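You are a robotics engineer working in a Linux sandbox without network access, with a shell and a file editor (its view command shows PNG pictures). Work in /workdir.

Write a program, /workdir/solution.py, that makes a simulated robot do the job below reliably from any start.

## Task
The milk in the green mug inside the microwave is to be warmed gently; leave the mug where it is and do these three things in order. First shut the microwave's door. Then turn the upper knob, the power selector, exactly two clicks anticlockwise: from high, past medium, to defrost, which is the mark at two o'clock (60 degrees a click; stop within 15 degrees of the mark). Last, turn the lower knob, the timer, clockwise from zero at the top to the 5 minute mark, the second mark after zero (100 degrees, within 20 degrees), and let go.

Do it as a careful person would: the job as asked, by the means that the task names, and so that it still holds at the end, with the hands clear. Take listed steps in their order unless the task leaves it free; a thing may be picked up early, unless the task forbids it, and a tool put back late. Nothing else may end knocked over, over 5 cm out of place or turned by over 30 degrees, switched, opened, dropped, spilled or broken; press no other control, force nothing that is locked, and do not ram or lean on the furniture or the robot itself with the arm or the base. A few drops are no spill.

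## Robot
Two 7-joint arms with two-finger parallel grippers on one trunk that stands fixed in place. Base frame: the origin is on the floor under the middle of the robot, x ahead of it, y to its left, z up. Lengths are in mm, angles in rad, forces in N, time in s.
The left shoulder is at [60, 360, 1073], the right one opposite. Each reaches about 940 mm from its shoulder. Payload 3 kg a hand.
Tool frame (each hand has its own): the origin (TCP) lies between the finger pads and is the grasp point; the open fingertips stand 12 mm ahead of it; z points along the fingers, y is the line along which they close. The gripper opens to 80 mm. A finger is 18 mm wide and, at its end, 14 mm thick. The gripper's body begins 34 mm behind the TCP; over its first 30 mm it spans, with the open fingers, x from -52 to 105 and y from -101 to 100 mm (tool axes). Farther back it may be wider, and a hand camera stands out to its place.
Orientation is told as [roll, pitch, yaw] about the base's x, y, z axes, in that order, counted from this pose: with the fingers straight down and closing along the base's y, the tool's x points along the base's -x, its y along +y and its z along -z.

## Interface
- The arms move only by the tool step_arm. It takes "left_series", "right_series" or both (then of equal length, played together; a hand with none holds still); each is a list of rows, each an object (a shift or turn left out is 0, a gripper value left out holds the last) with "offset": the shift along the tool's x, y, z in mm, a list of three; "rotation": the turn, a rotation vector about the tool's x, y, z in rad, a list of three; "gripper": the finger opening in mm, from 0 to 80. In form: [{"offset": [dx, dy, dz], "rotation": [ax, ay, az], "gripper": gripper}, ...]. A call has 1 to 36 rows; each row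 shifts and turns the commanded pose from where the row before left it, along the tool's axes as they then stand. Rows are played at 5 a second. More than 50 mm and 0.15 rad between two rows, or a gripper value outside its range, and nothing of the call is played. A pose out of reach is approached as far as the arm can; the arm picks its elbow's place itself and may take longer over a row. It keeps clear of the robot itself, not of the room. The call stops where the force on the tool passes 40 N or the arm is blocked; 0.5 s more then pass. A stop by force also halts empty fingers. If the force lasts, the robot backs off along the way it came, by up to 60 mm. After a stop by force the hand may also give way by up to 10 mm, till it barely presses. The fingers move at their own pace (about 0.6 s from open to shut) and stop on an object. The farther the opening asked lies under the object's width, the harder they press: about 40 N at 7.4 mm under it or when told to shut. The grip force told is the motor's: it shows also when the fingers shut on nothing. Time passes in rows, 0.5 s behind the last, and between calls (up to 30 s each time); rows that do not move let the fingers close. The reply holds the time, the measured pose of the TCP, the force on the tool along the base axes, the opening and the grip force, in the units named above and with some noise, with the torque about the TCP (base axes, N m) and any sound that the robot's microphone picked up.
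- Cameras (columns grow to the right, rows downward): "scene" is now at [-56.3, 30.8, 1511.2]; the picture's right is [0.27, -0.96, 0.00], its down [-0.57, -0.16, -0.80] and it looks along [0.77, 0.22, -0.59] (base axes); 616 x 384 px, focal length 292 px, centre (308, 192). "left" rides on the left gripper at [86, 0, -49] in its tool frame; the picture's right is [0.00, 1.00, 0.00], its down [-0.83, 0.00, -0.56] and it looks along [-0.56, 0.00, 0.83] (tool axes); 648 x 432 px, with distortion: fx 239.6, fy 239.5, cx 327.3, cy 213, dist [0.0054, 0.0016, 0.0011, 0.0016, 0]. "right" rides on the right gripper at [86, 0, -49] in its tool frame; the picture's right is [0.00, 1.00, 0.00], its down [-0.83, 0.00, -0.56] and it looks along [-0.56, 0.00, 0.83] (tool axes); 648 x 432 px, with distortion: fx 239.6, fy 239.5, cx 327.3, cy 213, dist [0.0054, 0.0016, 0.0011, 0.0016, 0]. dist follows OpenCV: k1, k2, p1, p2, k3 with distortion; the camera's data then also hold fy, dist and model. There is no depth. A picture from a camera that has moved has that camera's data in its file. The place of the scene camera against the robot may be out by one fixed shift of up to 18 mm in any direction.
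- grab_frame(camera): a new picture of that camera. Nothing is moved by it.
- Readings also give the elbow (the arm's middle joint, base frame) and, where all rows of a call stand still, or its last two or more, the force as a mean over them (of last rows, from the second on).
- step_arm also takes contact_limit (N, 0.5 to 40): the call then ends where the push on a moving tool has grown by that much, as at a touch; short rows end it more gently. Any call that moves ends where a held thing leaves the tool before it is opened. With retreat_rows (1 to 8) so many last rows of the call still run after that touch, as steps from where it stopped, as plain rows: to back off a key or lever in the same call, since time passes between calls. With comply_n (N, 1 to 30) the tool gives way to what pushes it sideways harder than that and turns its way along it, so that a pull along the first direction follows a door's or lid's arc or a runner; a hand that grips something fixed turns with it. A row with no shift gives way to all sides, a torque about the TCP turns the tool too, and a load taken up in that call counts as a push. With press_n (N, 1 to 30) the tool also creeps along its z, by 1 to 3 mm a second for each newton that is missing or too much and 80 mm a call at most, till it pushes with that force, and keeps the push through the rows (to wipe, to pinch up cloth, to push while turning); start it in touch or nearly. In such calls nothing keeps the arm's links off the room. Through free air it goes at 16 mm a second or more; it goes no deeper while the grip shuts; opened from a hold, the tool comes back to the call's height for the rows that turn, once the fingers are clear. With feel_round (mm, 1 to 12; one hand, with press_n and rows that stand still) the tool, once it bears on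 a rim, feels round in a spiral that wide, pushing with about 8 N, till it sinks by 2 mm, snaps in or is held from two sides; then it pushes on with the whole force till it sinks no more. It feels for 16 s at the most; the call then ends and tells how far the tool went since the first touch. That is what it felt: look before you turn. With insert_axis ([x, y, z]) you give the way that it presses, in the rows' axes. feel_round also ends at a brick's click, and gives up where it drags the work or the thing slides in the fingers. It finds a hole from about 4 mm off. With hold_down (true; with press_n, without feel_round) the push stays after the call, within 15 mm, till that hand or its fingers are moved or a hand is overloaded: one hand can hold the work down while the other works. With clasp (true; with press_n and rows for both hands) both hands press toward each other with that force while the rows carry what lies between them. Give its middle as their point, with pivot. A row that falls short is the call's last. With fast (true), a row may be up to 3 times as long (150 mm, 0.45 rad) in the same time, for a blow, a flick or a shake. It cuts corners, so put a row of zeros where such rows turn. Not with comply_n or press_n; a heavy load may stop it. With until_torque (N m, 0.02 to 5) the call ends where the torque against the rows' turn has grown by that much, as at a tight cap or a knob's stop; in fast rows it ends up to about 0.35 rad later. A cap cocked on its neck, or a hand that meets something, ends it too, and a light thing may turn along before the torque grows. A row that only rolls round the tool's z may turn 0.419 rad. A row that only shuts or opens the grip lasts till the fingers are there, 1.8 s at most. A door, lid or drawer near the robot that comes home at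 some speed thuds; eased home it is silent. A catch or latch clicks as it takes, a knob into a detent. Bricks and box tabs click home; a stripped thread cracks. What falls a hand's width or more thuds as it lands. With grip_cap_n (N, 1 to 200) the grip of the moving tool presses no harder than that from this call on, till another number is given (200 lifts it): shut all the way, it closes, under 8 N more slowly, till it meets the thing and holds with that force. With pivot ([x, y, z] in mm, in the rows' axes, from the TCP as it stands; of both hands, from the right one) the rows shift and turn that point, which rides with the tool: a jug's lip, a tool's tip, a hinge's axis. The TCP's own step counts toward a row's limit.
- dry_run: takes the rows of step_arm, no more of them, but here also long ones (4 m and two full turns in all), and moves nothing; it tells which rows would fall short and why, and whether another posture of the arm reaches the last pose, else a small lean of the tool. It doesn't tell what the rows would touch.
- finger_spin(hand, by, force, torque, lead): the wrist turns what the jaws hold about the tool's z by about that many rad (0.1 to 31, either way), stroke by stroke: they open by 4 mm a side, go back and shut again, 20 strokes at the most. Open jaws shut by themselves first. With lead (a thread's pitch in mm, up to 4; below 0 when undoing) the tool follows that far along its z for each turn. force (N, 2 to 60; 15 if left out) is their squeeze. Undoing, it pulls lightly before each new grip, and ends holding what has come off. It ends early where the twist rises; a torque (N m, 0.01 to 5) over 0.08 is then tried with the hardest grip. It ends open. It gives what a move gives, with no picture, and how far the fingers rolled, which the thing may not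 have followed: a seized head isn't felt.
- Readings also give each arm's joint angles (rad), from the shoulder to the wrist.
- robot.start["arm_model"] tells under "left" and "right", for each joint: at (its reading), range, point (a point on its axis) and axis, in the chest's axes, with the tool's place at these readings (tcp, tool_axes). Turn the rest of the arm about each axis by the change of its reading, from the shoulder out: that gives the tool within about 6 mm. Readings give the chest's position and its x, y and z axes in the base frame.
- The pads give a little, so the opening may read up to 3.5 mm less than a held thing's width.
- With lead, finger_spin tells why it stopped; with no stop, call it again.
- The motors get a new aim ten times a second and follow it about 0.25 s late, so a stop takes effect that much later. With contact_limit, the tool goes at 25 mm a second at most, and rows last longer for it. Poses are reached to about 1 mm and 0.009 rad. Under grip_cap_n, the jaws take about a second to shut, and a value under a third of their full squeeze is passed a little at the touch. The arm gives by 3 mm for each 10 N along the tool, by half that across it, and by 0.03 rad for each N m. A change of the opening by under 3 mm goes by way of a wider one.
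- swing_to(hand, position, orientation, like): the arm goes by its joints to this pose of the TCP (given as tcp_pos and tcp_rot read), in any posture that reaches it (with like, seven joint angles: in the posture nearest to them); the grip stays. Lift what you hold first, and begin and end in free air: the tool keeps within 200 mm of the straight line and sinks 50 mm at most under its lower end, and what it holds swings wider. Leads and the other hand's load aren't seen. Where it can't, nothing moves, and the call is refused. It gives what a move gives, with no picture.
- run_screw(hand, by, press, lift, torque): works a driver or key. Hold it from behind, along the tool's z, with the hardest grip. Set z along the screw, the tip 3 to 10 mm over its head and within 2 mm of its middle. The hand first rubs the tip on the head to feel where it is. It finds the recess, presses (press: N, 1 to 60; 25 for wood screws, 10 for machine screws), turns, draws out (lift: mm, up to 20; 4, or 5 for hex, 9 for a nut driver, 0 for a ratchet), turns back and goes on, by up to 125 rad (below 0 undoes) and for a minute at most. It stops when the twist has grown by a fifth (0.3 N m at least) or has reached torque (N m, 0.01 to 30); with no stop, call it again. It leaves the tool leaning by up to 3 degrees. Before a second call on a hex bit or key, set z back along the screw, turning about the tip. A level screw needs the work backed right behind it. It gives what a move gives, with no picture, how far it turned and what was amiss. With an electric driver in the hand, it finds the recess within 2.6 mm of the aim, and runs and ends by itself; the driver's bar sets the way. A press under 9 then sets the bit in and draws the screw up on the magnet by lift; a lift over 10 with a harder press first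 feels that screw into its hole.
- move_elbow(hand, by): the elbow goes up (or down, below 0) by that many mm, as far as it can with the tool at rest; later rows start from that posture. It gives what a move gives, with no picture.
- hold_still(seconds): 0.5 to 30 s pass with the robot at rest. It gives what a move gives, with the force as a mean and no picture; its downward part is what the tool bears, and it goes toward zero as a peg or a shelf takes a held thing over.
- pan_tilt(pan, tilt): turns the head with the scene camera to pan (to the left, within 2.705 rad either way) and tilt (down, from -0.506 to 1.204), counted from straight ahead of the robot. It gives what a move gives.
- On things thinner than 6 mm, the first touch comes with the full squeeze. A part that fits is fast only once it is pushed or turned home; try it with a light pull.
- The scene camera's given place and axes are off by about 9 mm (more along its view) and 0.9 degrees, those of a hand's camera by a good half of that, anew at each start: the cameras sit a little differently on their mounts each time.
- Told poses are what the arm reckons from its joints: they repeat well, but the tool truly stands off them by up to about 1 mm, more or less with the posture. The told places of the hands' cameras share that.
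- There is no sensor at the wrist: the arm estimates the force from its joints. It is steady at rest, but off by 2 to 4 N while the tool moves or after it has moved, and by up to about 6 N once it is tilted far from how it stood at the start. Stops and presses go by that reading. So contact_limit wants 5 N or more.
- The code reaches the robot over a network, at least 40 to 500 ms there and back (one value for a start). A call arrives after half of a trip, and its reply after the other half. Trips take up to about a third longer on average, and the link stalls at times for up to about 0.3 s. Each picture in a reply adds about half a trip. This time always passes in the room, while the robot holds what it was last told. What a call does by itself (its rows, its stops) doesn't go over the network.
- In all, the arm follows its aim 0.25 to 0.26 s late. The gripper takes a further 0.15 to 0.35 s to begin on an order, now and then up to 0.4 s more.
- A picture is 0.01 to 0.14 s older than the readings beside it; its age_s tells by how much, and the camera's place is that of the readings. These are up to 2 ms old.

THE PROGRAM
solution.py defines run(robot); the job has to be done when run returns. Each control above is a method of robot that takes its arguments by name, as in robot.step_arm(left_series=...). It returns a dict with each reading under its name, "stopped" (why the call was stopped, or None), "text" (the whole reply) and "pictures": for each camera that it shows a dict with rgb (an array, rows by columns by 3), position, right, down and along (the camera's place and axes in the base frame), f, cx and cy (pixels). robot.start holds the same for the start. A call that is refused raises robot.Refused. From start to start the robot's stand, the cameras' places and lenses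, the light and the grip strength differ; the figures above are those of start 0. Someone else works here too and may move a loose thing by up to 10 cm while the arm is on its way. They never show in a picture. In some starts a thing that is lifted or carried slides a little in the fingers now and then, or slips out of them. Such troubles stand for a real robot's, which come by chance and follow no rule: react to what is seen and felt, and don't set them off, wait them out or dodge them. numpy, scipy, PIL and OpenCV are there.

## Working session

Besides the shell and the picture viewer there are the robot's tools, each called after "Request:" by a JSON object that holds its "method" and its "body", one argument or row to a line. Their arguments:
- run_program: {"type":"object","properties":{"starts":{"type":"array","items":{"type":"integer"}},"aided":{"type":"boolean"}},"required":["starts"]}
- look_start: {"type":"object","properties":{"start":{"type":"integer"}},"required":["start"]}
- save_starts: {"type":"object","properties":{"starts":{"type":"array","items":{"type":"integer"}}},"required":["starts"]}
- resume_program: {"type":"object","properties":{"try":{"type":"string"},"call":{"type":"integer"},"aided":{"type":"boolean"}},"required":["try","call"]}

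Start 0 reads:
time: 0.0
left_tcp_pos: [478.7, 79.0, 1266.5]
left_tcp_rot: [0.0, 0.0, 0.0]
left_contact_force: [0.0, 0.0, 0.0]
left_moment: [0.0, 0.0, 0.0]
left_opening: 79.9
left_grip_force: 0.0
left_joint angles: [0.476, -0.162, 0.103, 1.751, 0.017, 1.553, 0.578]
left_elbow: [83.0, 338.9, 1398.2]
right_tcp_pos: [505.8, -257.0, 1201.0]
right_tcp_rot: [0.002, 0.0, -0.001]
right_contact_force: [0.0, 0.0, 0.0]
right_moment: [0.0, 0.0, 0.0]
right_opening: 79.9
right_grip_force: 0.0
right_joint angles: [0.119, -0.328, 0.093, 2.086, 0.031, 1.382, 0.201]
right_elbow: [35.1, -355.0, 1399.1]
chest position: [-0.2, -0.0, 1073.1]
chest axes: [[1.0, -0.0002, 0.0], [0.0002, 1.0, 0.0], [0.0, 0.0, 1.0]]
head pan, tilt: [0.278, 0.637]
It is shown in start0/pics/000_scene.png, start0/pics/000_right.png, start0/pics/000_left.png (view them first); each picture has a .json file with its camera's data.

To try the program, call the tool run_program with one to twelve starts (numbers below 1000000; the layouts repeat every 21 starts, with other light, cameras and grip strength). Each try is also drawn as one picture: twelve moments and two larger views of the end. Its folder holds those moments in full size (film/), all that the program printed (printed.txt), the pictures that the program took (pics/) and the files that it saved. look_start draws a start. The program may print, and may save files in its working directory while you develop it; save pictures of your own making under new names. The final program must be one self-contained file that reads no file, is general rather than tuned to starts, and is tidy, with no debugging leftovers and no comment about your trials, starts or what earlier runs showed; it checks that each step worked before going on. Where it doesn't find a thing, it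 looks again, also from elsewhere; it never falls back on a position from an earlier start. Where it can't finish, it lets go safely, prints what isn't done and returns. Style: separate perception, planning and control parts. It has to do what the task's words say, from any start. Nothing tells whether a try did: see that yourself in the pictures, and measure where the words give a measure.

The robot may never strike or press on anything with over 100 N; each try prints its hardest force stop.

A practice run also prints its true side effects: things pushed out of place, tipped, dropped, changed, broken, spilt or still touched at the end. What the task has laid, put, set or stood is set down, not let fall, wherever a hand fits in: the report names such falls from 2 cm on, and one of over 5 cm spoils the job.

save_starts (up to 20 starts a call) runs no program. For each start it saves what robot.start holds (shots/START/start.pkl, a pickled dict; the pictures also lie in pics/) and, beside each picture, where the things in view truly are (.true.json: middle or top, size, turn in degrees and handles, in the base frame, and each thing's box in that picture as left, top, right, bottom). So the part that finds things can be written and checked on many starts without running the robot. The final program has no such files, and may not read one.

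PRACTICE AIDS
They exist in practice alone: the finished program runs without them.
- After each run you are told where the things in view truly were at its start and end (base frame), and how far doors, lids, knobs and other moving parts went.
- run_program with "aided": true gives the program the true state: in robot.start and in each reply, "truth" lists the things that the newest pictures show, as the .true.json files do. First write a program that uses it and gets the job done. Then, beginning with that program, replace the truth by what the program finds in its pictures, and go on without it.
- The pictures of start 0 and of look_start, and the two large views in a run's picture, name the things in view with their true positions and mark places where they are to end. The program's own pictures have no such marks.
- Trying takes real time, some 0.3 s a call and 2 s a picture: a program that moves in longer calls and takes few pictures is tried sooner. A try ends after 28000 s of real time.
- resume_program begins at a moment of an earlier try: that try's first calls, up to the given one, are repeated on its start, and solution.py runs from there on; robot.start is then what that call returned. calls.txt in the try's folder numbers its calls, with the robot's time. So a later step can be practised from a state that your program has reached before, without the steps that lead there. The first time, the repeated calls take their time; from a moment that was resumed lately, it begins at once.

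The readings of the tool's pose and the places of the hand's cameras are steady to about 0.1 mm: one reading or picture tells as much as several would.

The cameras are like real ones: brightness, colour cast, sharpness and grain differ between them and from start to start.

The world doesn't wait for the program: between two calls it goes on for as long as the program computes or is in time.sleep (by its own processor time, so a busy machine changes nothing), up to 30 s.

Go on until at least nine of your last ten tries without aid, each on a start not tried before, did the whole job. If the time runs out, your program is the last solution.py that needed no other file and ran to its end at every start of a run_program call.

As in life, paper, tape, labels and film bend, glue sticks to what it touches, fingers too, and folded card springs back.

```bash
cd /workdir; ls -laR . | head -50; cat start0/pics/*.json; nproc; free -g; python3 -c "import cv2, scipy, numpy; print(cv2.__version__, scipy.__version__, numpy.__version__)"
```

```text
.:
total 16
drwxr-xr-x  4 agent agent 4096 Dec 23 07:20 .
drwxr-xr-x 22 root  root  4096 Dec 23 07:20 ..
drwxr-xr-x  2 agent agent 4096 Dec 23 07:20 pics
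drwxr-xr-x  3 agent agent 4096 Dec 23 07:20 start0

./pics:
total 8
drwxr-xr-x 2 agent agent 4096 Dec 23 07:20 .
drwxr-xr-x 4 agent agent 4096 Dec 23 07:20 ..

./start0:
total 12
drwxr-xr-x 3 agent agent 4096 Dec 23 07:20 .
drwxr-xr-x 4 agent agent 4096 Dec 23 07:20 ..
drwxr-xr-x 2 agent agent 4096 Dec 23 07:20 pics

./start0/pics:
total 1028
drwxr-xr-x 2 agent agent   4096 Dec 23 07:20 .
drwxr-xr-x 3 agent agent   4096 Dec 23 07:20 ..
-rw-r--r-- 1 agent agent    267 Jan  1  1970 000_left.json
-rw-r--r-- 1 agent agent 392996 Jan  1  1970 000_left.png
-rw-r--r-- 1 agent agent    270 Jan  1  1970 000_right.json
-rw-r--r-- 1 agent agent 315535 Jan  1  1970 000_right.png
-rw-r--r-- 1 agent agent    194 Jan  1  1970 000_scene.json
-rw-r--r-- 1 agent agent 318534 Jan  1  1970 000_scene.png
{"position": [392.7, 78.7, 1314.8], "right": [-0.0019, 1.0, -0.0009], "down": [0.827, 0.002, 0.5621], "along": [0.5621, 0.0003, -0.827], "f": 239.6, "cx": 327.3, "cy": 213.0, "fy": 239.5, "dist": [0.0054, 0.0016, 0.0011, 0.0016, 0], "model": "radial", "age_s": 0.048}{"position": [420.4, -258.1, 1249.7], "right": [-0.001, 1.0, 0.0003], "down": [0.8265, 0.0007, 0.5631], "along": [0.5631, 0.0009, -0.8265], "f": 239.6, "cx": 327.3, "cy": 213.0, "fy": 239.5, "dist": [0.0054, 0.0016, 0.0011, 0.0016, 0], "model": "radial", "age_s": 0.036}{"position": [-56.3, 30.8, 1511.2], "right": [0.2741, -0.9617, 0.0], "down": [-0.5721, -0.1631, -0.8038], "along": [0.773, 0.2203, -0.5949], "f": 291.5, "cx": 308.0, "cy": 192.0, "age_s": 0.041}2
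               total        used        free      shared  buff/cache   available
Mem:               3           0           3           0           0           3
Swap:              0           0           0
4.12.0 1.16.1 2.3.5
```

View /workdir/start0/pics/000_scene.png

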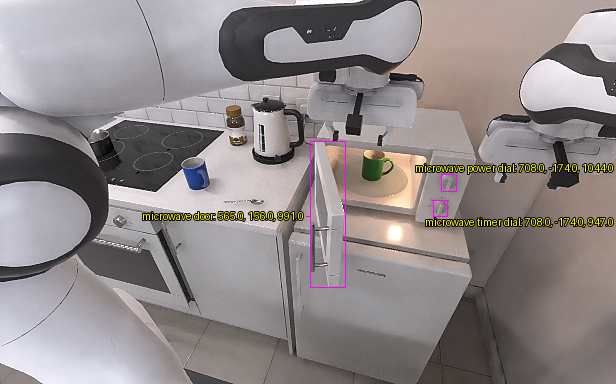

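View /workdir/start0/pics/000_right.png

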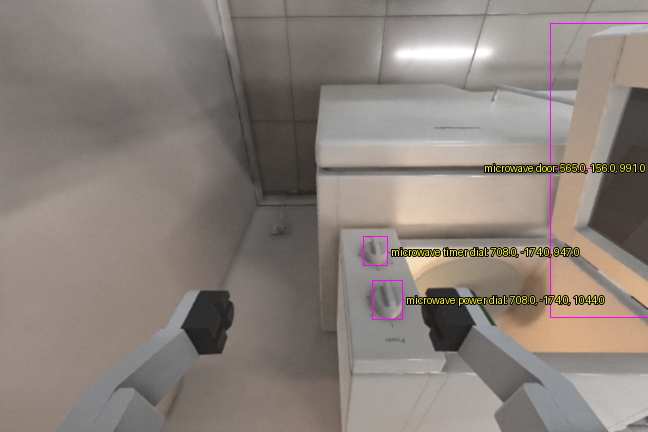

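View /workdir/start0/pics/000_left.png

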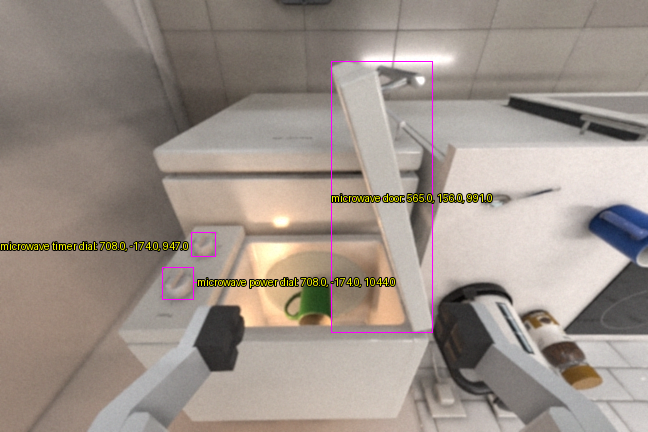

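Request:
{"method": "save_starts", "body": {
  "starts": [0,1,2,3,4,5,6,7,8,9,10,11,12,13,14,15,16,17,18,19]
}}

```text
shots/0: start.pkl, pics/000_scene.true.json, pics/000_right.true.json, pics/000_left.true.json
shots/1: start.pkl, pics/000_scene.true.json, pics/000_right.true.json, pics/000_left.true.json
shots/2: start.pkl, pics/000_scene.true.json, pics/000_right.true.json, pics/000_left.true.json
shots/3: start.pkl, pics/000_scene.true.json, pics/000_right.true.json, pics/000_left.true.json
shots/4: start.pkl, pics/000_scene.true.json, pics/000_right.true.json, pics/000_left.true.json
shots/5: start.pkl, pics/000_scene.true.json, pics/000_right.true.json, pics/000_left.true.json
shots/6: start.pkl, pics/000_scene.true.json, pics/000_right.true.json, pics/000_left.true.json
shots/7: start.pkl, pics/000_scene.true.json, pics/000_right.true.json, pics/000_left.true.json
shots/8: start.pkl, pics/000_scene.true.json, pics/000_right.true.json, pics/000_left.true.json
shots/9: start.pkl, pics/000_scene.true.json, pics/000_right.true.json, pics/000_left.true.json
shots/10: start.pkl, pics/000_scene.true.json, pics/000_right.true.json, pics/000_left.true.json
shots/11: start.pkl, pics/000_scene.true.json, pics/000_right.true.json, pics/000_left.true.json
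shots/12: start.pkl, pics/000_scene.true.json, pics/000_right.true.json, pics/000_left.true.json
shots/13: start.pkl, pics/000_scene.true.json, pics/000_right.true.json, pics/000_left.true.json
shots/14: start.pkl, pics/000_scene.true.json, pics/000_right.true.json, pics/000_left.true.json
shots/15: start.pkl, pics/000_scene.true.json, pics/000_right.true.json, pics/000_left.true.json
shots/16: start.pkl, pics/000_scene.true.json, pics/000_right.true.json, pics/000_left.true.json
shots/17: start.pkl, pics/000_scene.true.json, pics/000_right.true.json, pics/000_left.true.json
shots/18: start.pkl, pics/000_scene.true.json, pics/000_right.true.json, pics/000_left.true.json
shots/19: start.pkl, pics/000_scene.true.json, pics/000_right.true.json, pics/000_left.true.json
```

Request:
{"method": "save_starts", "body": {
  "starts": [20,21,22,23,24,25,26,27,28,29,30,31,32,33,34,35,36,37,38,39]
}}

```text
shots/20: start.pkl, pics/000_scene.true.json, pics/000_right.true.json, pics/000_left.true.json
shots/21: start.pkl, pics/000_scene.true.json, pics/000_right.true.json, pics/000_left.true.json
shots/22: start.pkl, pics/000_scene.true.json, pics/000_right.true.json, pics/000_left.true.json
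shots/23: start.pkl, pics/000_scene.true.json, pics/000_right.true.json, pics/000_left.true.json
shots/24: start.pkl, pics/000_scene.true.json, pics/000_right.true.json, pics/000_left.true.json
shots/25: start.pkl, pics/000_scene.true.json, pics/000_right.true.json, pics/000_left.true.json
shots/26: start.pkl, pics/000_scene.true.json, pics/000_right.true.json, pics/000_left.true.json
shots/27: start.pkl, pics/000_scene.true.json, pics/000_right.true.json, pics/000_left.true.json
shots/28: start.pkl, pics/000_scene.true.json, pics/000_right.true.json, pics/000_left.true.json
shots/29: start.pkl, pics/000_scene.true.json, pics/000_right.true.json, pics/000_left.true.json
shots/30: start.pkl, pics/000_scene.true.json, pics/000_right.true.json, pics/000_left.true.json
shots/31: start.pkl, pics/000_scene.true.json, pics/000_right.true.json, pics/000_left.true.json
shots/32: start.pkl, pics/000_scene.true.json, pics/000_right.true.json, pics/000_left.true.json
shots/33: start.pkl, pics/000_scene.true.json, pics/000_right.true.json, pics/000_left.true.json
shots/34: start.pkl, pics/000_scene.true.json, pics/000_right.true.json, pics/000_left.true.json
shots/35: start.pkl, pics/000_scene.true.json, pics/000_right.true.json, pics/000_left.true.json
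shots/36: start.pkl, pics/000_scene.true.json, pics/000_right.true.json, pics/000_left.true.json
shots/37: start.pkl, pics/000_scene.true.json, pics/000_right.true.json, pics/000_left.true.json
shots/38: start.pkl, pics/000_scene.true.json, pics/000_right.true.json, pics/000_left.true.json
shots/39: start.pkl, pics/000_scene.true.json, pics/000_right.true.json, pics/000_left.true.json
```

```bash
cd /workdir; ls shots/0 shots/0/pics; cat shots/0/pics/*.true.json; python3 -c "
import pickle
d=pickle.load(open('shots/0/start.pkl','rb'))
for k,v in d.items():
    if k=='pictures':
        for c,p in v.items():
            print(c,{a:(b.shape if a=='rgb' else b) for a,b in p.items()})
    else: print(k,':',v)
"
```

```text
shots/0:
pics
start.pkl

shots/0/pics:
000_left.json
000_left.png
000_left.true.json
000_right.json
000_right.png
000_right.true.json
000_scene.json
000_scene.png
000_scene.true.json
{"time_s": 0.0, "things": [{"name": "microwave door", "centre": [565.0, 156.0, 991.0], "handles": [[411.0, 155.0, 991.0]], "moves": "turns", "axis": [0.0, 0.0, -1.0], "pivot": [722.0, 228.0, 985.0], "now": 70.0, "shut_open": [0.0, 100.0], "box": [331, 61, 432, 332]}, {"name": "microwave power dial", "centre": [708.0, -174.0, 1044.0], "handles": [[708.0, -174.0, 1044.0]], "moves": "turns", "axis": [1.0, 0.0, 0.0], "pivot": [722.0, -174.0, 1044.0], "now": 180.0, "shut_open": [0.0, 180.0], "box": [162, 267, 193, 299]}, {"name": "microwave timer dial", "centre": [708.0, -174.0, 947.0], "handles": [[708.0, -174.0, 947.0]], "moves": "turns", "axis": [1.0, 0.0, 0.0], "pivot": [722.0, -174.0, 947.0], "now": 0.0, "shut_open": [0.0, 300.0], "box": [191, 232, 215, 256]}]}{"time_s": 0.0, "things": [{"name": "microwave door", "centre": [565.0, 156.0, 991.0], "handles": [[411.0, 155.0, 991.0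]], "moves": "turns", "axis": [0.0, 0.0, -1.0], "pivot": [722.0, 228.0, 985.0], "now": 70.0, "shut_open": [0.0, 100.0], "box": [550, 23, 661, 317]}, {"name": "microwave power dial", "centre": [708.0, -174.0, 1044.0], "handles": [[708.0, -174.0, 1044.0]], "moves": "turns", "axis": [1.0, 0.0, 0.0], "pivot": [722.0, -174.0, 1044.0], "now": 180.0, "shut_open": [0.0, 180.0], "box": [372, 280, 402, 319]}, {"name": "microwave timer dial", "centre": [708.0, -174.0, 947.0], "handles": [[708.0, -174.0, 947.0]], "moves": "turns", "axis": [1.0, 0.0, 0.0], "pivot": [722.0, -174.0, 947.0], "now": 0.0, "shut_open": [0.0, 300.0], "box": [363, 236, 387, 265]}]}{"time_s": 0.0, "things": [{"name": "microwave door", "centre": [565.0, 156.0, 991.0], "handles": [[411.0, 155.0, 991.0]], "moves": "turns", "axis": [0.0, 0.0, -1.0], "pivot": [722.0, 228.0, 985.0], "now": 70.0, "shut_open": [0.0, 100.0], "box": [310, 141, 345, 287]}, {"name": "microwave power dial", "centre": [708.0, -174.0, 1044.0], "handles": [[708.0, -174.0, 1044.0]], "moves": "turns", "axis": [1.0, 0.0, 0.0], "pivot": [722.0, -174.0, 1044.0], "now": 180.0, "shut_open": [0.0, 180.0], "box": [441, 174, 456, 191]}, {"name": "microwave timer dial", "centre": [708.0, -174.0, 947.0], "handles": [[708.0, -174.0, 947.0]], "moves": "turns", "axis": [1.0, 0.0, 0.0], "pivot": [722.0, -174.0, 947.0], "now": 0.0, "shut_open": [0.0, 300.0], "box": [433, 200, 447, 216]}]}stopped : None
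text : time: 0.0
left_tcp_pos: [478.7, 79.0, 1266.5]
left_tcp_rot: [0.0, 0.0, 0.0]
left_contact_force: [0.0, 0.0, 0.0]
left_moment: [0.0, 0.0, 0.0]
left_opening: 79.9
left_grip_force: 0.0
left_joint angles: [0.476, -0.162, 0.103, 1.751, 0.017, 1.553, 0.578]
left_elbow: [83.0, 338.9, 1398.2]
right_tcp_pos: [505.8, -257.0, 1201.0]
right_tcp_rot: [0.002, 0.0, -0.001]
right_contact_force: [0.0, 0.0, 0.0]
right_moment: [0.0, 0.0, 0.0]
right_opening: 79.9
right_grip_force: 0.0
right_joint angles: [0.119, -0.328, 0.093, 2.086, 0.031, 1.382, 0.201]
right_elbow: [35.1, -355.0, 1399.1]
chest position: [-0.2, -0.0, 1073.1]
chest axes: [[1.0, -0.0002, 0.0], [0.0002, 1.0, 0.0], [0.0, 0.0, 1.0]]
head pan, tilt: [0.278, 0.637]
time : 0.0
left_tcp_pos : [478.7, 79.0, 1266.5]
left_tcp_rot : [0.0, 0.0, 0.0]
left_contact_force : [0.0, 0.0, 0.0]
left_moment : [0.0, 0.0, 0.0]
left_opening : 79.9
left_grip_force : 0.0
left_joint angles : [0.476, -0.162, 0.103, 1.751, 0.017, 1.553, 0.578]
left_elbow : [83.0, 338.9, 1398.2]
right_tcp_pos : [505.8, -257.0, 1201.0]
right_tcp_rot : [0.002, 0.0, -0.001]
right_contact_force : [0.0, 0.0, 0.0]
right_moment : [0.0, 0.0, 0.0]
right_opening : 79.9
right_grip_force : 0.0
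right_joint angles : [0.119, -0.328, 0.093, 2.086, 0.031, 1.382, 0.201]
right_elbow : [35.1, -355.0, 1399.1]
chest position : [-0.2, -0.0, 1073.1]
chest axes : [[1.0, -0.0002, 0.0], [0.0002, 1.0, 0.0], [0.0, 0.0, 1.0]]
head pan, tilt : [0.278, 0.637]
scene {'position': array([ -56.3,   30.8, 1511.2]), 'right': array([ 0.2741, -0.9617,  0.    ]), 'down': array([-0.5721, -0.1631, -0.8038]), 'along': array([ 0.773 ,  0.2203, -0.5949]), 'f': 291.5, 'cx': 308.0, 'cy': 192.0, 'age_s': 0.041, 'rgb': (384, 616, 3)}
right {'position': array([ 420.4, -258.1, 1249.7]), 'right': array([-1.e-03,  1.e+00,  3.e-04]), 'down': array([8.265e-01, 7.000e-04, 5.631e-01]), 'along': array([ 0.5631,  0.0009, -0.8265]), 'f': 239.6, 'cx': 327.3, 'cy': 213.0, 'fy': 239.5, 'dist': array([0.0054, 0.0016, 0.0011, 0.0016, 0.    ]), 'model': 'radial', 'age_s': 0.036, 'rgb': (432, 648, 3)}
left {'position': array([ 392.7,   78.7, 1314.8]), 'right': array([-1.9e-03,  1.0e+00, -9.0e-04]), 'down': array([0.827 , 0.002 , 0.5621]), 'along': array([ 5.621e-01,  3.000e-04, -8.270e-01]), 'f': 239.6, 'cx': 327.3, 'cy': 213.0, 'fy': 239.5, 'dist': array([0.0054, 0.0016, 0.0011, 0.0016, 0.    ]), 'model': 'radial', 'age_s': 0.048, 'rgb': (432, 648, 3)}
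arm_model : {'left': {'at': [0.47578, -0.16179, 0.10315, 1.75004, 0.01693, 1.55264, 0.57753], 'range': [[-2.86234, 2.86234], [-1.72788, 1.72788], [-2.86234, 2.86234], [0.10472, 3.03687], [-2.86234, 2.86234], [-0.57596, 3.12414], [-3.64774, 2.07694]], 'point': [[60.0, 360.0, 0.0], [60.0, 360.0, 0.0], [14.8, 383.3, 311.9], [82.9, 338.7, 325.1], [405.1, 127.1, 400.5], [405.1, 127.1, 400.5], [478.8, 79.1, 293.5]], 'axis': [[0.0, 0.0, -1.0], [0.458, 0.8889, 0.0], [0.1432, -0.0738, -0.9869], [0.546, 0.8376, 0.0166], [-0.8378, 0.5457, 0.0183], [0.5458, 0.8379, -0.0003], [0.0003, 0.0002, 1.0]], 'slides': [False, False, False, False, False, False, False], 'tcp': [478.7, 79.1, 193.5], 'tool_axes': [[-1.0, -0.0001, 0.0003], [-0.0001, 1.0, -0.0002], [-0.0003, -0.0002, -1.0]]}, 'right': {'at': [0.11851, -0.3283, 0.09233, 2.08602, 0.03142, 1.38178, 0.20089], 'range': [[-2.86234, 2.86234], [-1.72788, 1.72788], [-2.86234, 2.86234], [0.10472, 3.03687], [-2.86234, 2.86234], [-0.57596, 3.12414], [-3.64774, 2.07694]], 'point': [[60.0, -360.0, 0.0], [60.0, -360.0, 0.0], [-41.2, -372.1, 299.1], [35.1, -355.3, 325.6], [419.4, -274.8, 334.8], [419.4, -274.8, 334.8], [505.8, -257.1, 227.9]], 'axis': [[0.0, 0.0, 1.0], [-0.1183, 0.993, 0.0], [-0.3202, -0.0381, 0.9466], [-0.2044, 0.9784, -0.0297], [0.9627, 0.1954, -0.187], [-0.1987, 0.9801, 0.0011], [0.0007, 0.0012, -1.0]], 'slides': [False, False, False, False, False, False, False], 'tcp': [505.8, -257.0, 127.9], 'tool_axes': [[-1.0, 0.0008, -0.0006], [0.0008, 1.0, 0.0012], [0.0007, 0.0012, -1.0]]}}
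```

```bash
cd /workdir; python3 -c "
import pickle, json, numpy as np
for s in range(40):
    d=pickle.load(open(f'shots/{s}/start.pkl','rb'))
    th={}
    for c in ['scene','left','right']:
        for t in json.load(open(f'shots/{s}/pics/000_{c}.true.json'))['things']:
            th[t['name']]=t
    D=th.get('microwave door');P=th.get('microwave power dial');T=th.get('microwave timer dial')
    print(s,len(th),'door',D['pivot'],D['now'],D['handles'],'P',P['pivot'],P['axis'],P['now'],'T',T['pivot'],T['now'],'L',d['left_tcp_pos'],d['left_tcp_rot'],'R',d['right_tcp_pos'],d['right_tcp_rot'],d['head pan, tilt'],d['chest position'])
"
python3 -c "
from PIL import Image
for c in ['scene','left','right']:
    ims=[Image.open(f'/workdir/shots/{s}/pics/000_{c}.png') for s in range(21)]
    w,h=ims[0].size
    for k in range(2):
        sub=ims[k*12:(k+1)*12]
        M=Image.new('RGB',(w*3,h*4))
        for i,im in enumerate(sub): M.paste(im,((i%3)*w,(i//3)*h))
        M.save(f'/tmp/m_{c}_{k}.png')
"
```

```text
0 3 door [722.0, 228.0, 985.0] 70.0 [[411.0, 155.0, 991.0]] P [722.0, -174.0, 1044.0] [1.0, 0.0, 0.0] 180.0 T [722.0, -174.0, 947.0] 0.0 L [478.7, 79.0, 1266.5] [0.0, 0.0, 0.0] R [505.8, -257.0, 1201.0] [0.002, 0.0, -0.001] [0.278, 0.637] [-0.2, -0.0, 1073.1]
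1 4 door [772.0, 228.0, 985.0] 70.0 [[461.0, 155.0, 991.0]] P [772.0, -173.0, 1044.0] [1.0, 0.0, 0.0] 180.0 T [772.0, -173.0, 947.0] 0.0 L [521.5, 140.6, 1205.9] [0.0, 0.0, -0.002] R [542.9, -390.9, 1249.1] [0.0, -0.002, 0.002] [0.208, 0.656] [-0.1, 0.1, 1072.8]
2 5 door [722.0, 228.0, 985.0] 70.0 [[411.0, 155.0, 991.0]] P [722.0, -173.0, 1044.0] [1.0, 0.0, 0.0] 180.0 T [722.0, -173.0, 947.0] 0.0 L [609.9, 159.8, 1224.3] [-0.002, -0.002, 0.002] R [618.3, -307.7, 1276.1] [0.0, 0.0, 0.0] [0.073, 0.712] [0.1, 0.2, 1073.1]
3 3 door [722.0, 228.0, 985.0] 70.0 [[411.0, 155.0, 991.0]] P [722.0, -173.0, 1044.0] [1.0, 0.0, 0.0] 180.0 T [722.0, -173.0, 947.0] 0.0 L [517.0, 134.8, 1265.0] [0.0, 0.0, 0.0] R [503.5, -312.7, 1263.9] [0.0, 0.0, 0.0] [-0.108, 0.742] [0.0, -0.1, 1072.9]
4 7 door [772.0, 228.0, 985.0] 70.0 [[461.0, 155.0, 991.0]] P [772.0, -174.0, 1044.0] [1.0, 0.0, 0.0] 180.0 T [772.0, -174.0, 947.0] 0.0 L [643.4, 221.7, 1205.0] [0.0, 0.0, 0.0] R [460.9, -276.7, 1186.1] [0.0, 0.0, -0.002] [-0.033, 0.585] [-0.0, 0.1, 1073.0]
5 3 door [722.0, 228.0, 985.0] 70.0 [[411.0, 155.0, 991.0]] P [722.0, -173.0, 1044.0] [1.0, 0.0, 0.0] 180.0 T [722.0, -173.0, 947.0] 0.0 L [477.3, 85.6, 1269.8] [0.002, 0.002, 0.0] R [475.4, -293.1, 1206.5] [0.0, 0.0, 0.0] [-0.096, 0.635] [0.1, 0.1, 1073.0]
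6 4 door [722.0, 228.0, 985.0] 70.0 [[411.0, 155.0, 991.0]] P [722.0, -173.0, 1044.0] [1.0, 0.0, 0.0] 180.0 T [722.0, -173.0, 947.0] 0.0 L [602.1, 207.4, 1253.6] [0.0, 0.0, -0.002] R [607.3, -310.3, 1235.0] [0.0, 0.0, 0.0] [0.171, 0.778] [0.1, -0.0, 1072.9]
7 3 door [772.0, 228.0, 985.0] 70.0 [[461.0, 155.0, 991.0]] P [772.0, -174.0, 1044.0] [1.0, 0.0, 0.0] 180.0 T [772.0, -174.0, 947.0] 0.0 L [473.4, 105.7, 1271.0] [0.0, 0.001, 0.0] R [548.2, -336.3, 1201.5] [0.0, 0.0, 0.0] [0.012, 0.75] [-0.0, -0.1, 1073.1]
8 4 door [722.0, 228.0, 985.0] 70.0 [[411.0, 155.0, 991.0]] P [722.0, -173.0, 1044.0] [1.0, 0.0, 0.0] 180.0 T [722.0, -173.0, 947.0] 0.0 L [513.7, 146.1, 1247.9] [0.0, 0.0, 0.0] R [467.9, -302.8, 1274.1] [0.002, 0.0, -0.002] [-0.119, 0.684] [0.1, 0.0, 1073.1]
9 4 door [722.0, 228.0, 985.0] 70.0 [[411.0, 155.0, 991.0]] P [722.0, -174.0, 1044.0] [1.0, 0.0, 0.0] 180.0 T [722.0, -174.0, 947.0] 0.0 L [506.5, 105.5, 1190.2] [0.0, 0.002, 0.0] R [490.7, -248.9, 1238.0] [0.0, 0.0, 0.0] [-0.077, 0.712] [0.1, 0.0, 1072.9]
10 4 door [772.0, 228.0, 985.0] 70.0 [[461.0, 155.0, 991.0]] P [772.0, -173.0, 1044.0] [1.0, 0.0, 0.0] 180.0 T [772.0, -173.0, 947.0] 0.0 L [595.3, 190.7, 1184.0] [0.0, 0.0, 0.0] R [427.4, -305.9, 1205.8] [-0.002, -0.003, -0.002] [0.049, 0.819] [0.0, -0.0, 1073.0]
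11 5 door [722.0, 228.0, 985.0] 70.0 [[411.0, 155.0, 991.0]] P [722.0, -173.0, 1044.0] [1.0, 0.0, 0.0] 180.0 T [722.0, -173.0, 947.0] 0.0 L [577.9, 134.3, 1234.4] [0.0, 0.002, 0.0] R [566.6, -359.5, 1196.2] [0.0, 0.002, -0.002] [0.265, 0.688] [-0.2, 0.1, 1073.0]
12 3 door [722.0, 228.0, 985.0] 70.0 [[411.0, 155.0, 991.0]] P [722.0, -173.0, 1044.0] [1.0, 0.0, 0.0] 180.0 T [722.0, -173.0, 947.0] 0.0 L [512.6, 116.5, 1280.1] [0.0, 0.0, 0.0] R [541.4, -372.7, 1214.8] [0.0, 0.0, 0.0] [-0.028, 0.714] [0.1, 0.0, 1073.0]
13 3 door [772.0, 228.0, 985.0] 70.0 [[461.0, 155.0, 991.0]] P [772.0, -173.0, 1044.0] [1.0, 0.0, 0.0] 180.0 T [772.0, -173.0, 947.0] 0.0 L [538.8, 95.0, 1228.3] [0.0, 0.0, 0.0] R [488.6, -332.8, 1194.3] [0.0, 0.0, 0.0] [0.18, 0.571] [0.0, 0.0, 1073.0]
14 9 door [722.0, 228.0, 985.0] 70.0 [[411.0, 155.0, 991.0]] P [722.0, -174.0, 1044.0] [1.0, 0.0, 0.0] 180.0 T [722.0, -174.0, 947.0] 0.0 L [669.0, 185.4, 1201.0] [0.0, 0.0, 0.0] R [524.5, -343.8, 1263.1] [0.0, 0.0, -0.002] [-0.005, 0.714] [-0.0, 0.1, 1073.0]
15 3 door [722.0, 228.0, 985.0] 70.0 [[411.0, 155.0, 991.0]] P [722.0, -173.0, 1044.0] [1.0, 0.0, 0.0] 180.0 T [722.0, -173.0, 947.0] 0.0 L [463.5, 142.9, 1272.8] [0.0, 0.0, 0.0] R [533.4, -325.2, 1282.6] [0.0, 0.0, 0.0] [-0.061, 0.71] [0.1, -0.1, 1073.0]
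16 3 door [772.0, 228.0, 985.0] 70.0 [[461.0, 155.0, 991.0]] P [772.0, -173.0, 1044.0] [1.0, 0.0, 0.0] 180.0 T [772.0, -173.0, 947.0] 0.0 L [494.1, 151.4, 1283.4] [0.0, 0.0, 0.0] R [432.3, -295.1, 1283.6] [0.0, 0.0, 0.0] [0.246, 0.583] [-0.1, 0.1, 1073.1]
17 4 door [722.0, 228.0, 985.0] 70.0 [[411.0, 155.0, 991.0]] P [722.0, -173.0, 1044.0] [1.0, 0.0, 0.0] 180.0 T [722.0, -173.0, 947.0] 0.0 L [592.3, 93.9, 1242.2] [0.0, 0.0, 0.0] R [530.2, -352.4, 1221.9] [-0.001, -0.002, 0.002] [0.234, 0.756] [-0.1, -0.0, 1073.1]
18 3 door [772.0, 228.0, 985.0] 70.0 [[461.0, 155.0, 991.0]] P [772.0, -174.0, 1044.0] [1.0, 0.0, 0.0] 180.0 T [772.0, -174.0, 947.0] 0.0 L [516.1, 93.2, 1178.4] [0.0, 0.0, 0.0] R [588.3, -341.0, 1176.7] [-0.002, 0.0, -0.004] [-0.08, 0.796] [0.1, -0.2, 1073.0]
19 3 door [722.0, 228.0, 985.0] 70.0 [[411.0, 155.0, 991.0]] P [722.0, -173.0, 1044.0] [1.0, 0.0, 0.0] 180.0 T [722.0, -173.0, 947.0] 0.0 L [526.5, 88.3, 1238.9] [0.0, 0.0, 0.0] R [471.8, -320.9, 1257.9] [0.0, 0.0, 0.0] [0.197, 0.646] [0.1, -0.1, 1072.9]
20 5 door [722.0, 228.0, 985.0] 70.0 [[411.0, 155.0, 991.0]] P [722.0, -174.0, 1044.0] [1.0, 0.0, 0.0] 180.0 T [722.0, -174.0, 947.0] 0.0 L [606.8, 141.5, 1261.9] [0.0, 0.0, 0.0] R [494.0, -336.7, 1230.8] [0.0, 0.0, 0.0] [-0.04, 0.749] [-0.1, 0.1, 1073.0]
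21 5 door [722.0, 228.0, 985.0] 70.0 [[411.0, 155.0, 991.0]] P [722.0, -173.0, 1044.0] [1.0, 0.0, 0.0] 180.0 T [722.0, -173.0, 947.0] 0.0 L [543.0, 106.4, 1203.9] [0.0, 0.002, -0.002] R [523.6, -278.3, 1213.6] [0.0, 0.0, 0.0] [0.049, 0.642] [0.0, -0.0, 1073.0]
22 3 door [772.0, 228.0, 985.0] 70.0 [[461.0, 155.0, 991.0]] P [772.0, -174.0, 1044.0] [1.0, 0.0, 0.0] 180.0 T [772.0, -174.0, 947.0] 0.0 L [473.2, 106.2, 1250.3] [0.0, 0.0, -0.002] R [446.7, -329.2, 1229.1] [0.004, -0.003, 0.0] [0.045, 0.574] [0.1, 0.1, 1073.1]
23 6 door [722.0, 228.0, 985.0] 70.0 [[411.0, 155.0, 991.0]] P [722.0, -173.0, 1044.0] [1.0, 0.0, 0.0] 180.0 T [722.0, -173.0, 947.0] 0.0 L [603.4, 108.3, 1175.8] [0.0, 0.0, 0.0] R [452.2, -310.0, 1217.6] [0.0, 0.0, 0.0] [0.049, 0.805] [-0.1, 0.1, 1073.1]
24 9 door [722.0, 228.0, 985.0] 70.0 [[411.0, 155.0, 991.0]] P [722.0, -174.0, 1044.0] [1.0, 0.0, 0.0] 180.0 T [722.0, -174.0, 947.0] 0.0 L [630.2, 215.8, 1186.5] [0.0, 0.0, 0.0] R [524.8, -265.5, 1220.0] [0.0, 0.0, 0.0] [0.234, 0.555] [-0.0, -0.1, 1072.8]
25 4 door [772.0, 228.0, 985.0] 70.0 [[461.0, 155.0, 991.0]] P [772.0, -173.0, 1044.0] [1.0, 0.0, 0.0] 180.0 T [772.0, -173.0, 947.0] 0.0 L [621.9, 153.4, 1250.3] [0.0, 0.0, 0.0] R [481.6, -299.0, 1235.1] [0.0, 0.002, 0.0] [0.286, 0.604] [0.0, -0.1, 1072.8]
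26 5 door [722.0, 228.0, 985.0] 70.0 [[411.0, 155.0, 991.0]] P [722.0, -173.0, 1044.0] [1.0, 0.0, 0.0] 180.0 T [722.0, -173.0, 947.0] 0.0 L [621.9, 143.4, 1253.3] [0.0, 0.0, 0.002] R [456.5, -289.7, 1213.3] [0.0, 0.0, 0.0] [0.073, 0.733] [0.1, -0.2, 1072.9]
27 5 door [722.0, 228.0, 985.0] 70.0 [[411.0, 155.0, 991.0]] P [722.0, -173.0, 1044.0] [1.0, 0.0, 0.0] 180.0 T [722.0, -173.0, 947.0] 0.0 L [557.8, 109.1, 1201.2] [0.0, -0.002, 0.0] R [478.6, -270.0, 1241.3] [0.0, 0.0, 0.0] [0.251, 0.761] [0.0, 0.0, 1072.9]
28 7 door [772.0, 228.0, 985.0] 70.0 [[461.0, 155.0, 991.0]] P [772.0, -174.0, 1044.0] [1.0, 0.0, 0.0] 180.0 T [772.0, -174.0, 947.0] 0.0 L [654.8, 237.5, 1191.1] [0.0, 0.0, 0.002] R [592.6, -300.6, 1178.0] [0.0, 0.0, 0.002] [0.091, 0.819] [0.1, 0.0, 1072.9]
29 3 door [722.0, 228.0, 985.0] 70.0 [[411.0, 155.0, 991.0]] P [722.0, -174.0, 1044.0] [1.0, 0.0, 0.0] 180.0 T [722.0, -174.0, 947.0] 0.0 L [479.8, 72.2, 1255.8] [-0.002, 0.0, 0.0] R [568.5, -304.4, 1280.5] [0.0, -0.002, 0.0] [-0.136, 0.815] [-0.1, -0.0, 1072.9]
30 4 door [722.0, 228.0, 985.0] 70.0 [[411.0, 155.0, 991.0]] P [722.0, -173.0, 1044.0] [1.0, 0.0, 0.0] 180.0 T [722.0, -173.0, 947.0] 0.0 L [504.1, 180.6, 1210.9] [0.0, 0.0, 0.0] R [452.8, -273.9, 1267.0] [0.0, -0.002, 0.0] [0.201, 0.749] [0.2, -0.0, 1073.1]
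31 4 door [772.0, 228.0, 985.0] 70.0 [[461.0, 155.0, 991.0]] P [772.0, -173.0, 1044.0] [1.0, 0.0, 0.0] 180.0 T [772.0, -173.0, 947.0] 0.0 L [563.7, 112.2, 1196.6] [0.002, 0.002, 0.0] R [483.3, -333.6, 1195.3] [0.0, -0.002, 0.0] [0.248, 0.675] [-0.0, -0.1, 1073.0]
32 6 door [722.0, 228.0, 985.0] 70.0 [[411.0, 155.0, 991.0]] P [722.0, -174.0, 1044.0] [1.0, 0.0, 0.0] 180.0 T [722.0, -174.0, 947.0] 0.0 L [622.7, 97.0, 1210.7] [0.0, 0.0, 0.0] R [553.7, -294.7, 1269.7] [0.0, 0.0, 0.0] [0.052, 0.761] [-0.0, -0.1, 1072.9]
33 5 door [722.0, 228.0, 985.0] 70.0 [[411.0, 155.0, 991.0]] P [722.0, -174.0, 1044.0] [1.0, 0.0, 0.0] 180.0 T [722.0, -174.0, 947.0] 0.0 L [597.0, 126.5, 1244.1] [0.0, 0.0, 0.0] R [581.0, -366.0, 1180.4] [0.0, 0.0, 0.0] [0.113, 0.677] [-0.1, 0.1, 1073.1]
34 4 door [772.0, 228.0, 985.0] 70.0 [[461.0, 155.0, 991.0]] P [772.0, -173.0, 1044.0] [1.0, 0.0, 0.0] 180.0 T [772.0, -173.0, 947.0] 0.0 L [507.2, 186.2, 1221.1] [0.0, 0.0, 0.0] R [525.1, -354.6, 1218.5] [-0.002, 0.0, 0.004] [-0.009, 0.768] [0.0, -0.0, 1073.1]
35 4 door [722.0, 228.0, 985.0] 70.0 [[411.0, 155.0, 991.0]] P [722.0, -174.0, 1044.0] [1.0, 0.0, 0.0] 180.0 T [722.0, -174.0, 947.0] 0.0 L [516.3, 185.6, 1218.2] [0.0, 0.0, 0.0] R [454.1, -341.8, 1185.9] [0.0, 0.003, -0.004] [0.286, 0.569] [0.2, -0.1, 1073.1]
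36 4 door [722.0, 228.0, 985.0] 70.0 [[411.0, 155.0, 991.0]] P [722.0, -173.0, 1044.0] [1.0, 0.0, 0.0] 180.0 T [722.0, -173.0, 947.0] 0.0 L [593.3, 169.7, 1282.4] [0.0, 0.0, 0.0] R [544.8, -415.4, 1266.3] [0.0, -0.004, 0.002] [0.136, 0.827] [0.1, -0.1, 1073.1]
37 3 door [772.0, 228.0, 985.0] 70.0 [[461.0, 155.0, 991.0]] P [772.0, -174.0, 1044.0] [1.0, 0.0, 0.0] 180.0 T [772.0, -174.0, 947.0] 0.0 L [545.1, 149.7, 1262.5] [0.0, 0.0, 0.0] R [503.4, -277.7, 1176.5] [0.0, 0.0, 0.0] [0.072, 0.606] [0.2, 0.2, 1073.1]
38 5 door [722.0, 228.0, 985.0] 70.0 [[411.0, 155.0, 991.0]] P [722.0, -174.0, 1044.0] [1.0, 0.0, 0.0] 180.0 T [722.0, -174.0, 947.0] 0.0 L [578.0, 167.4, 1202.9] [0.0, 0.0, 0.0] R [548.6, -286.3, 1265.5] [0.0, 0.0, 0.0] [0.248, 0.71] [-0.0, -0.1, 1073.0]
39 4 door [772.0, 228.0, 985.0] 70.0 [[461.0, 155.0, 991.0]] P [772.0, -173.0, 1044.0] [1.0, 0.0, 0.0] 180.0 T [772.0, -173.0, 947.0] 0.0 L [578.3, 154.6, 1206.5] [0.0, 0.0, 0.0] R [488.7, -326.7, 1227.1] [0.0, 0.0, 0.0] [-0.122, 0.651] [-0.2, -0.0, 1073.1]
```

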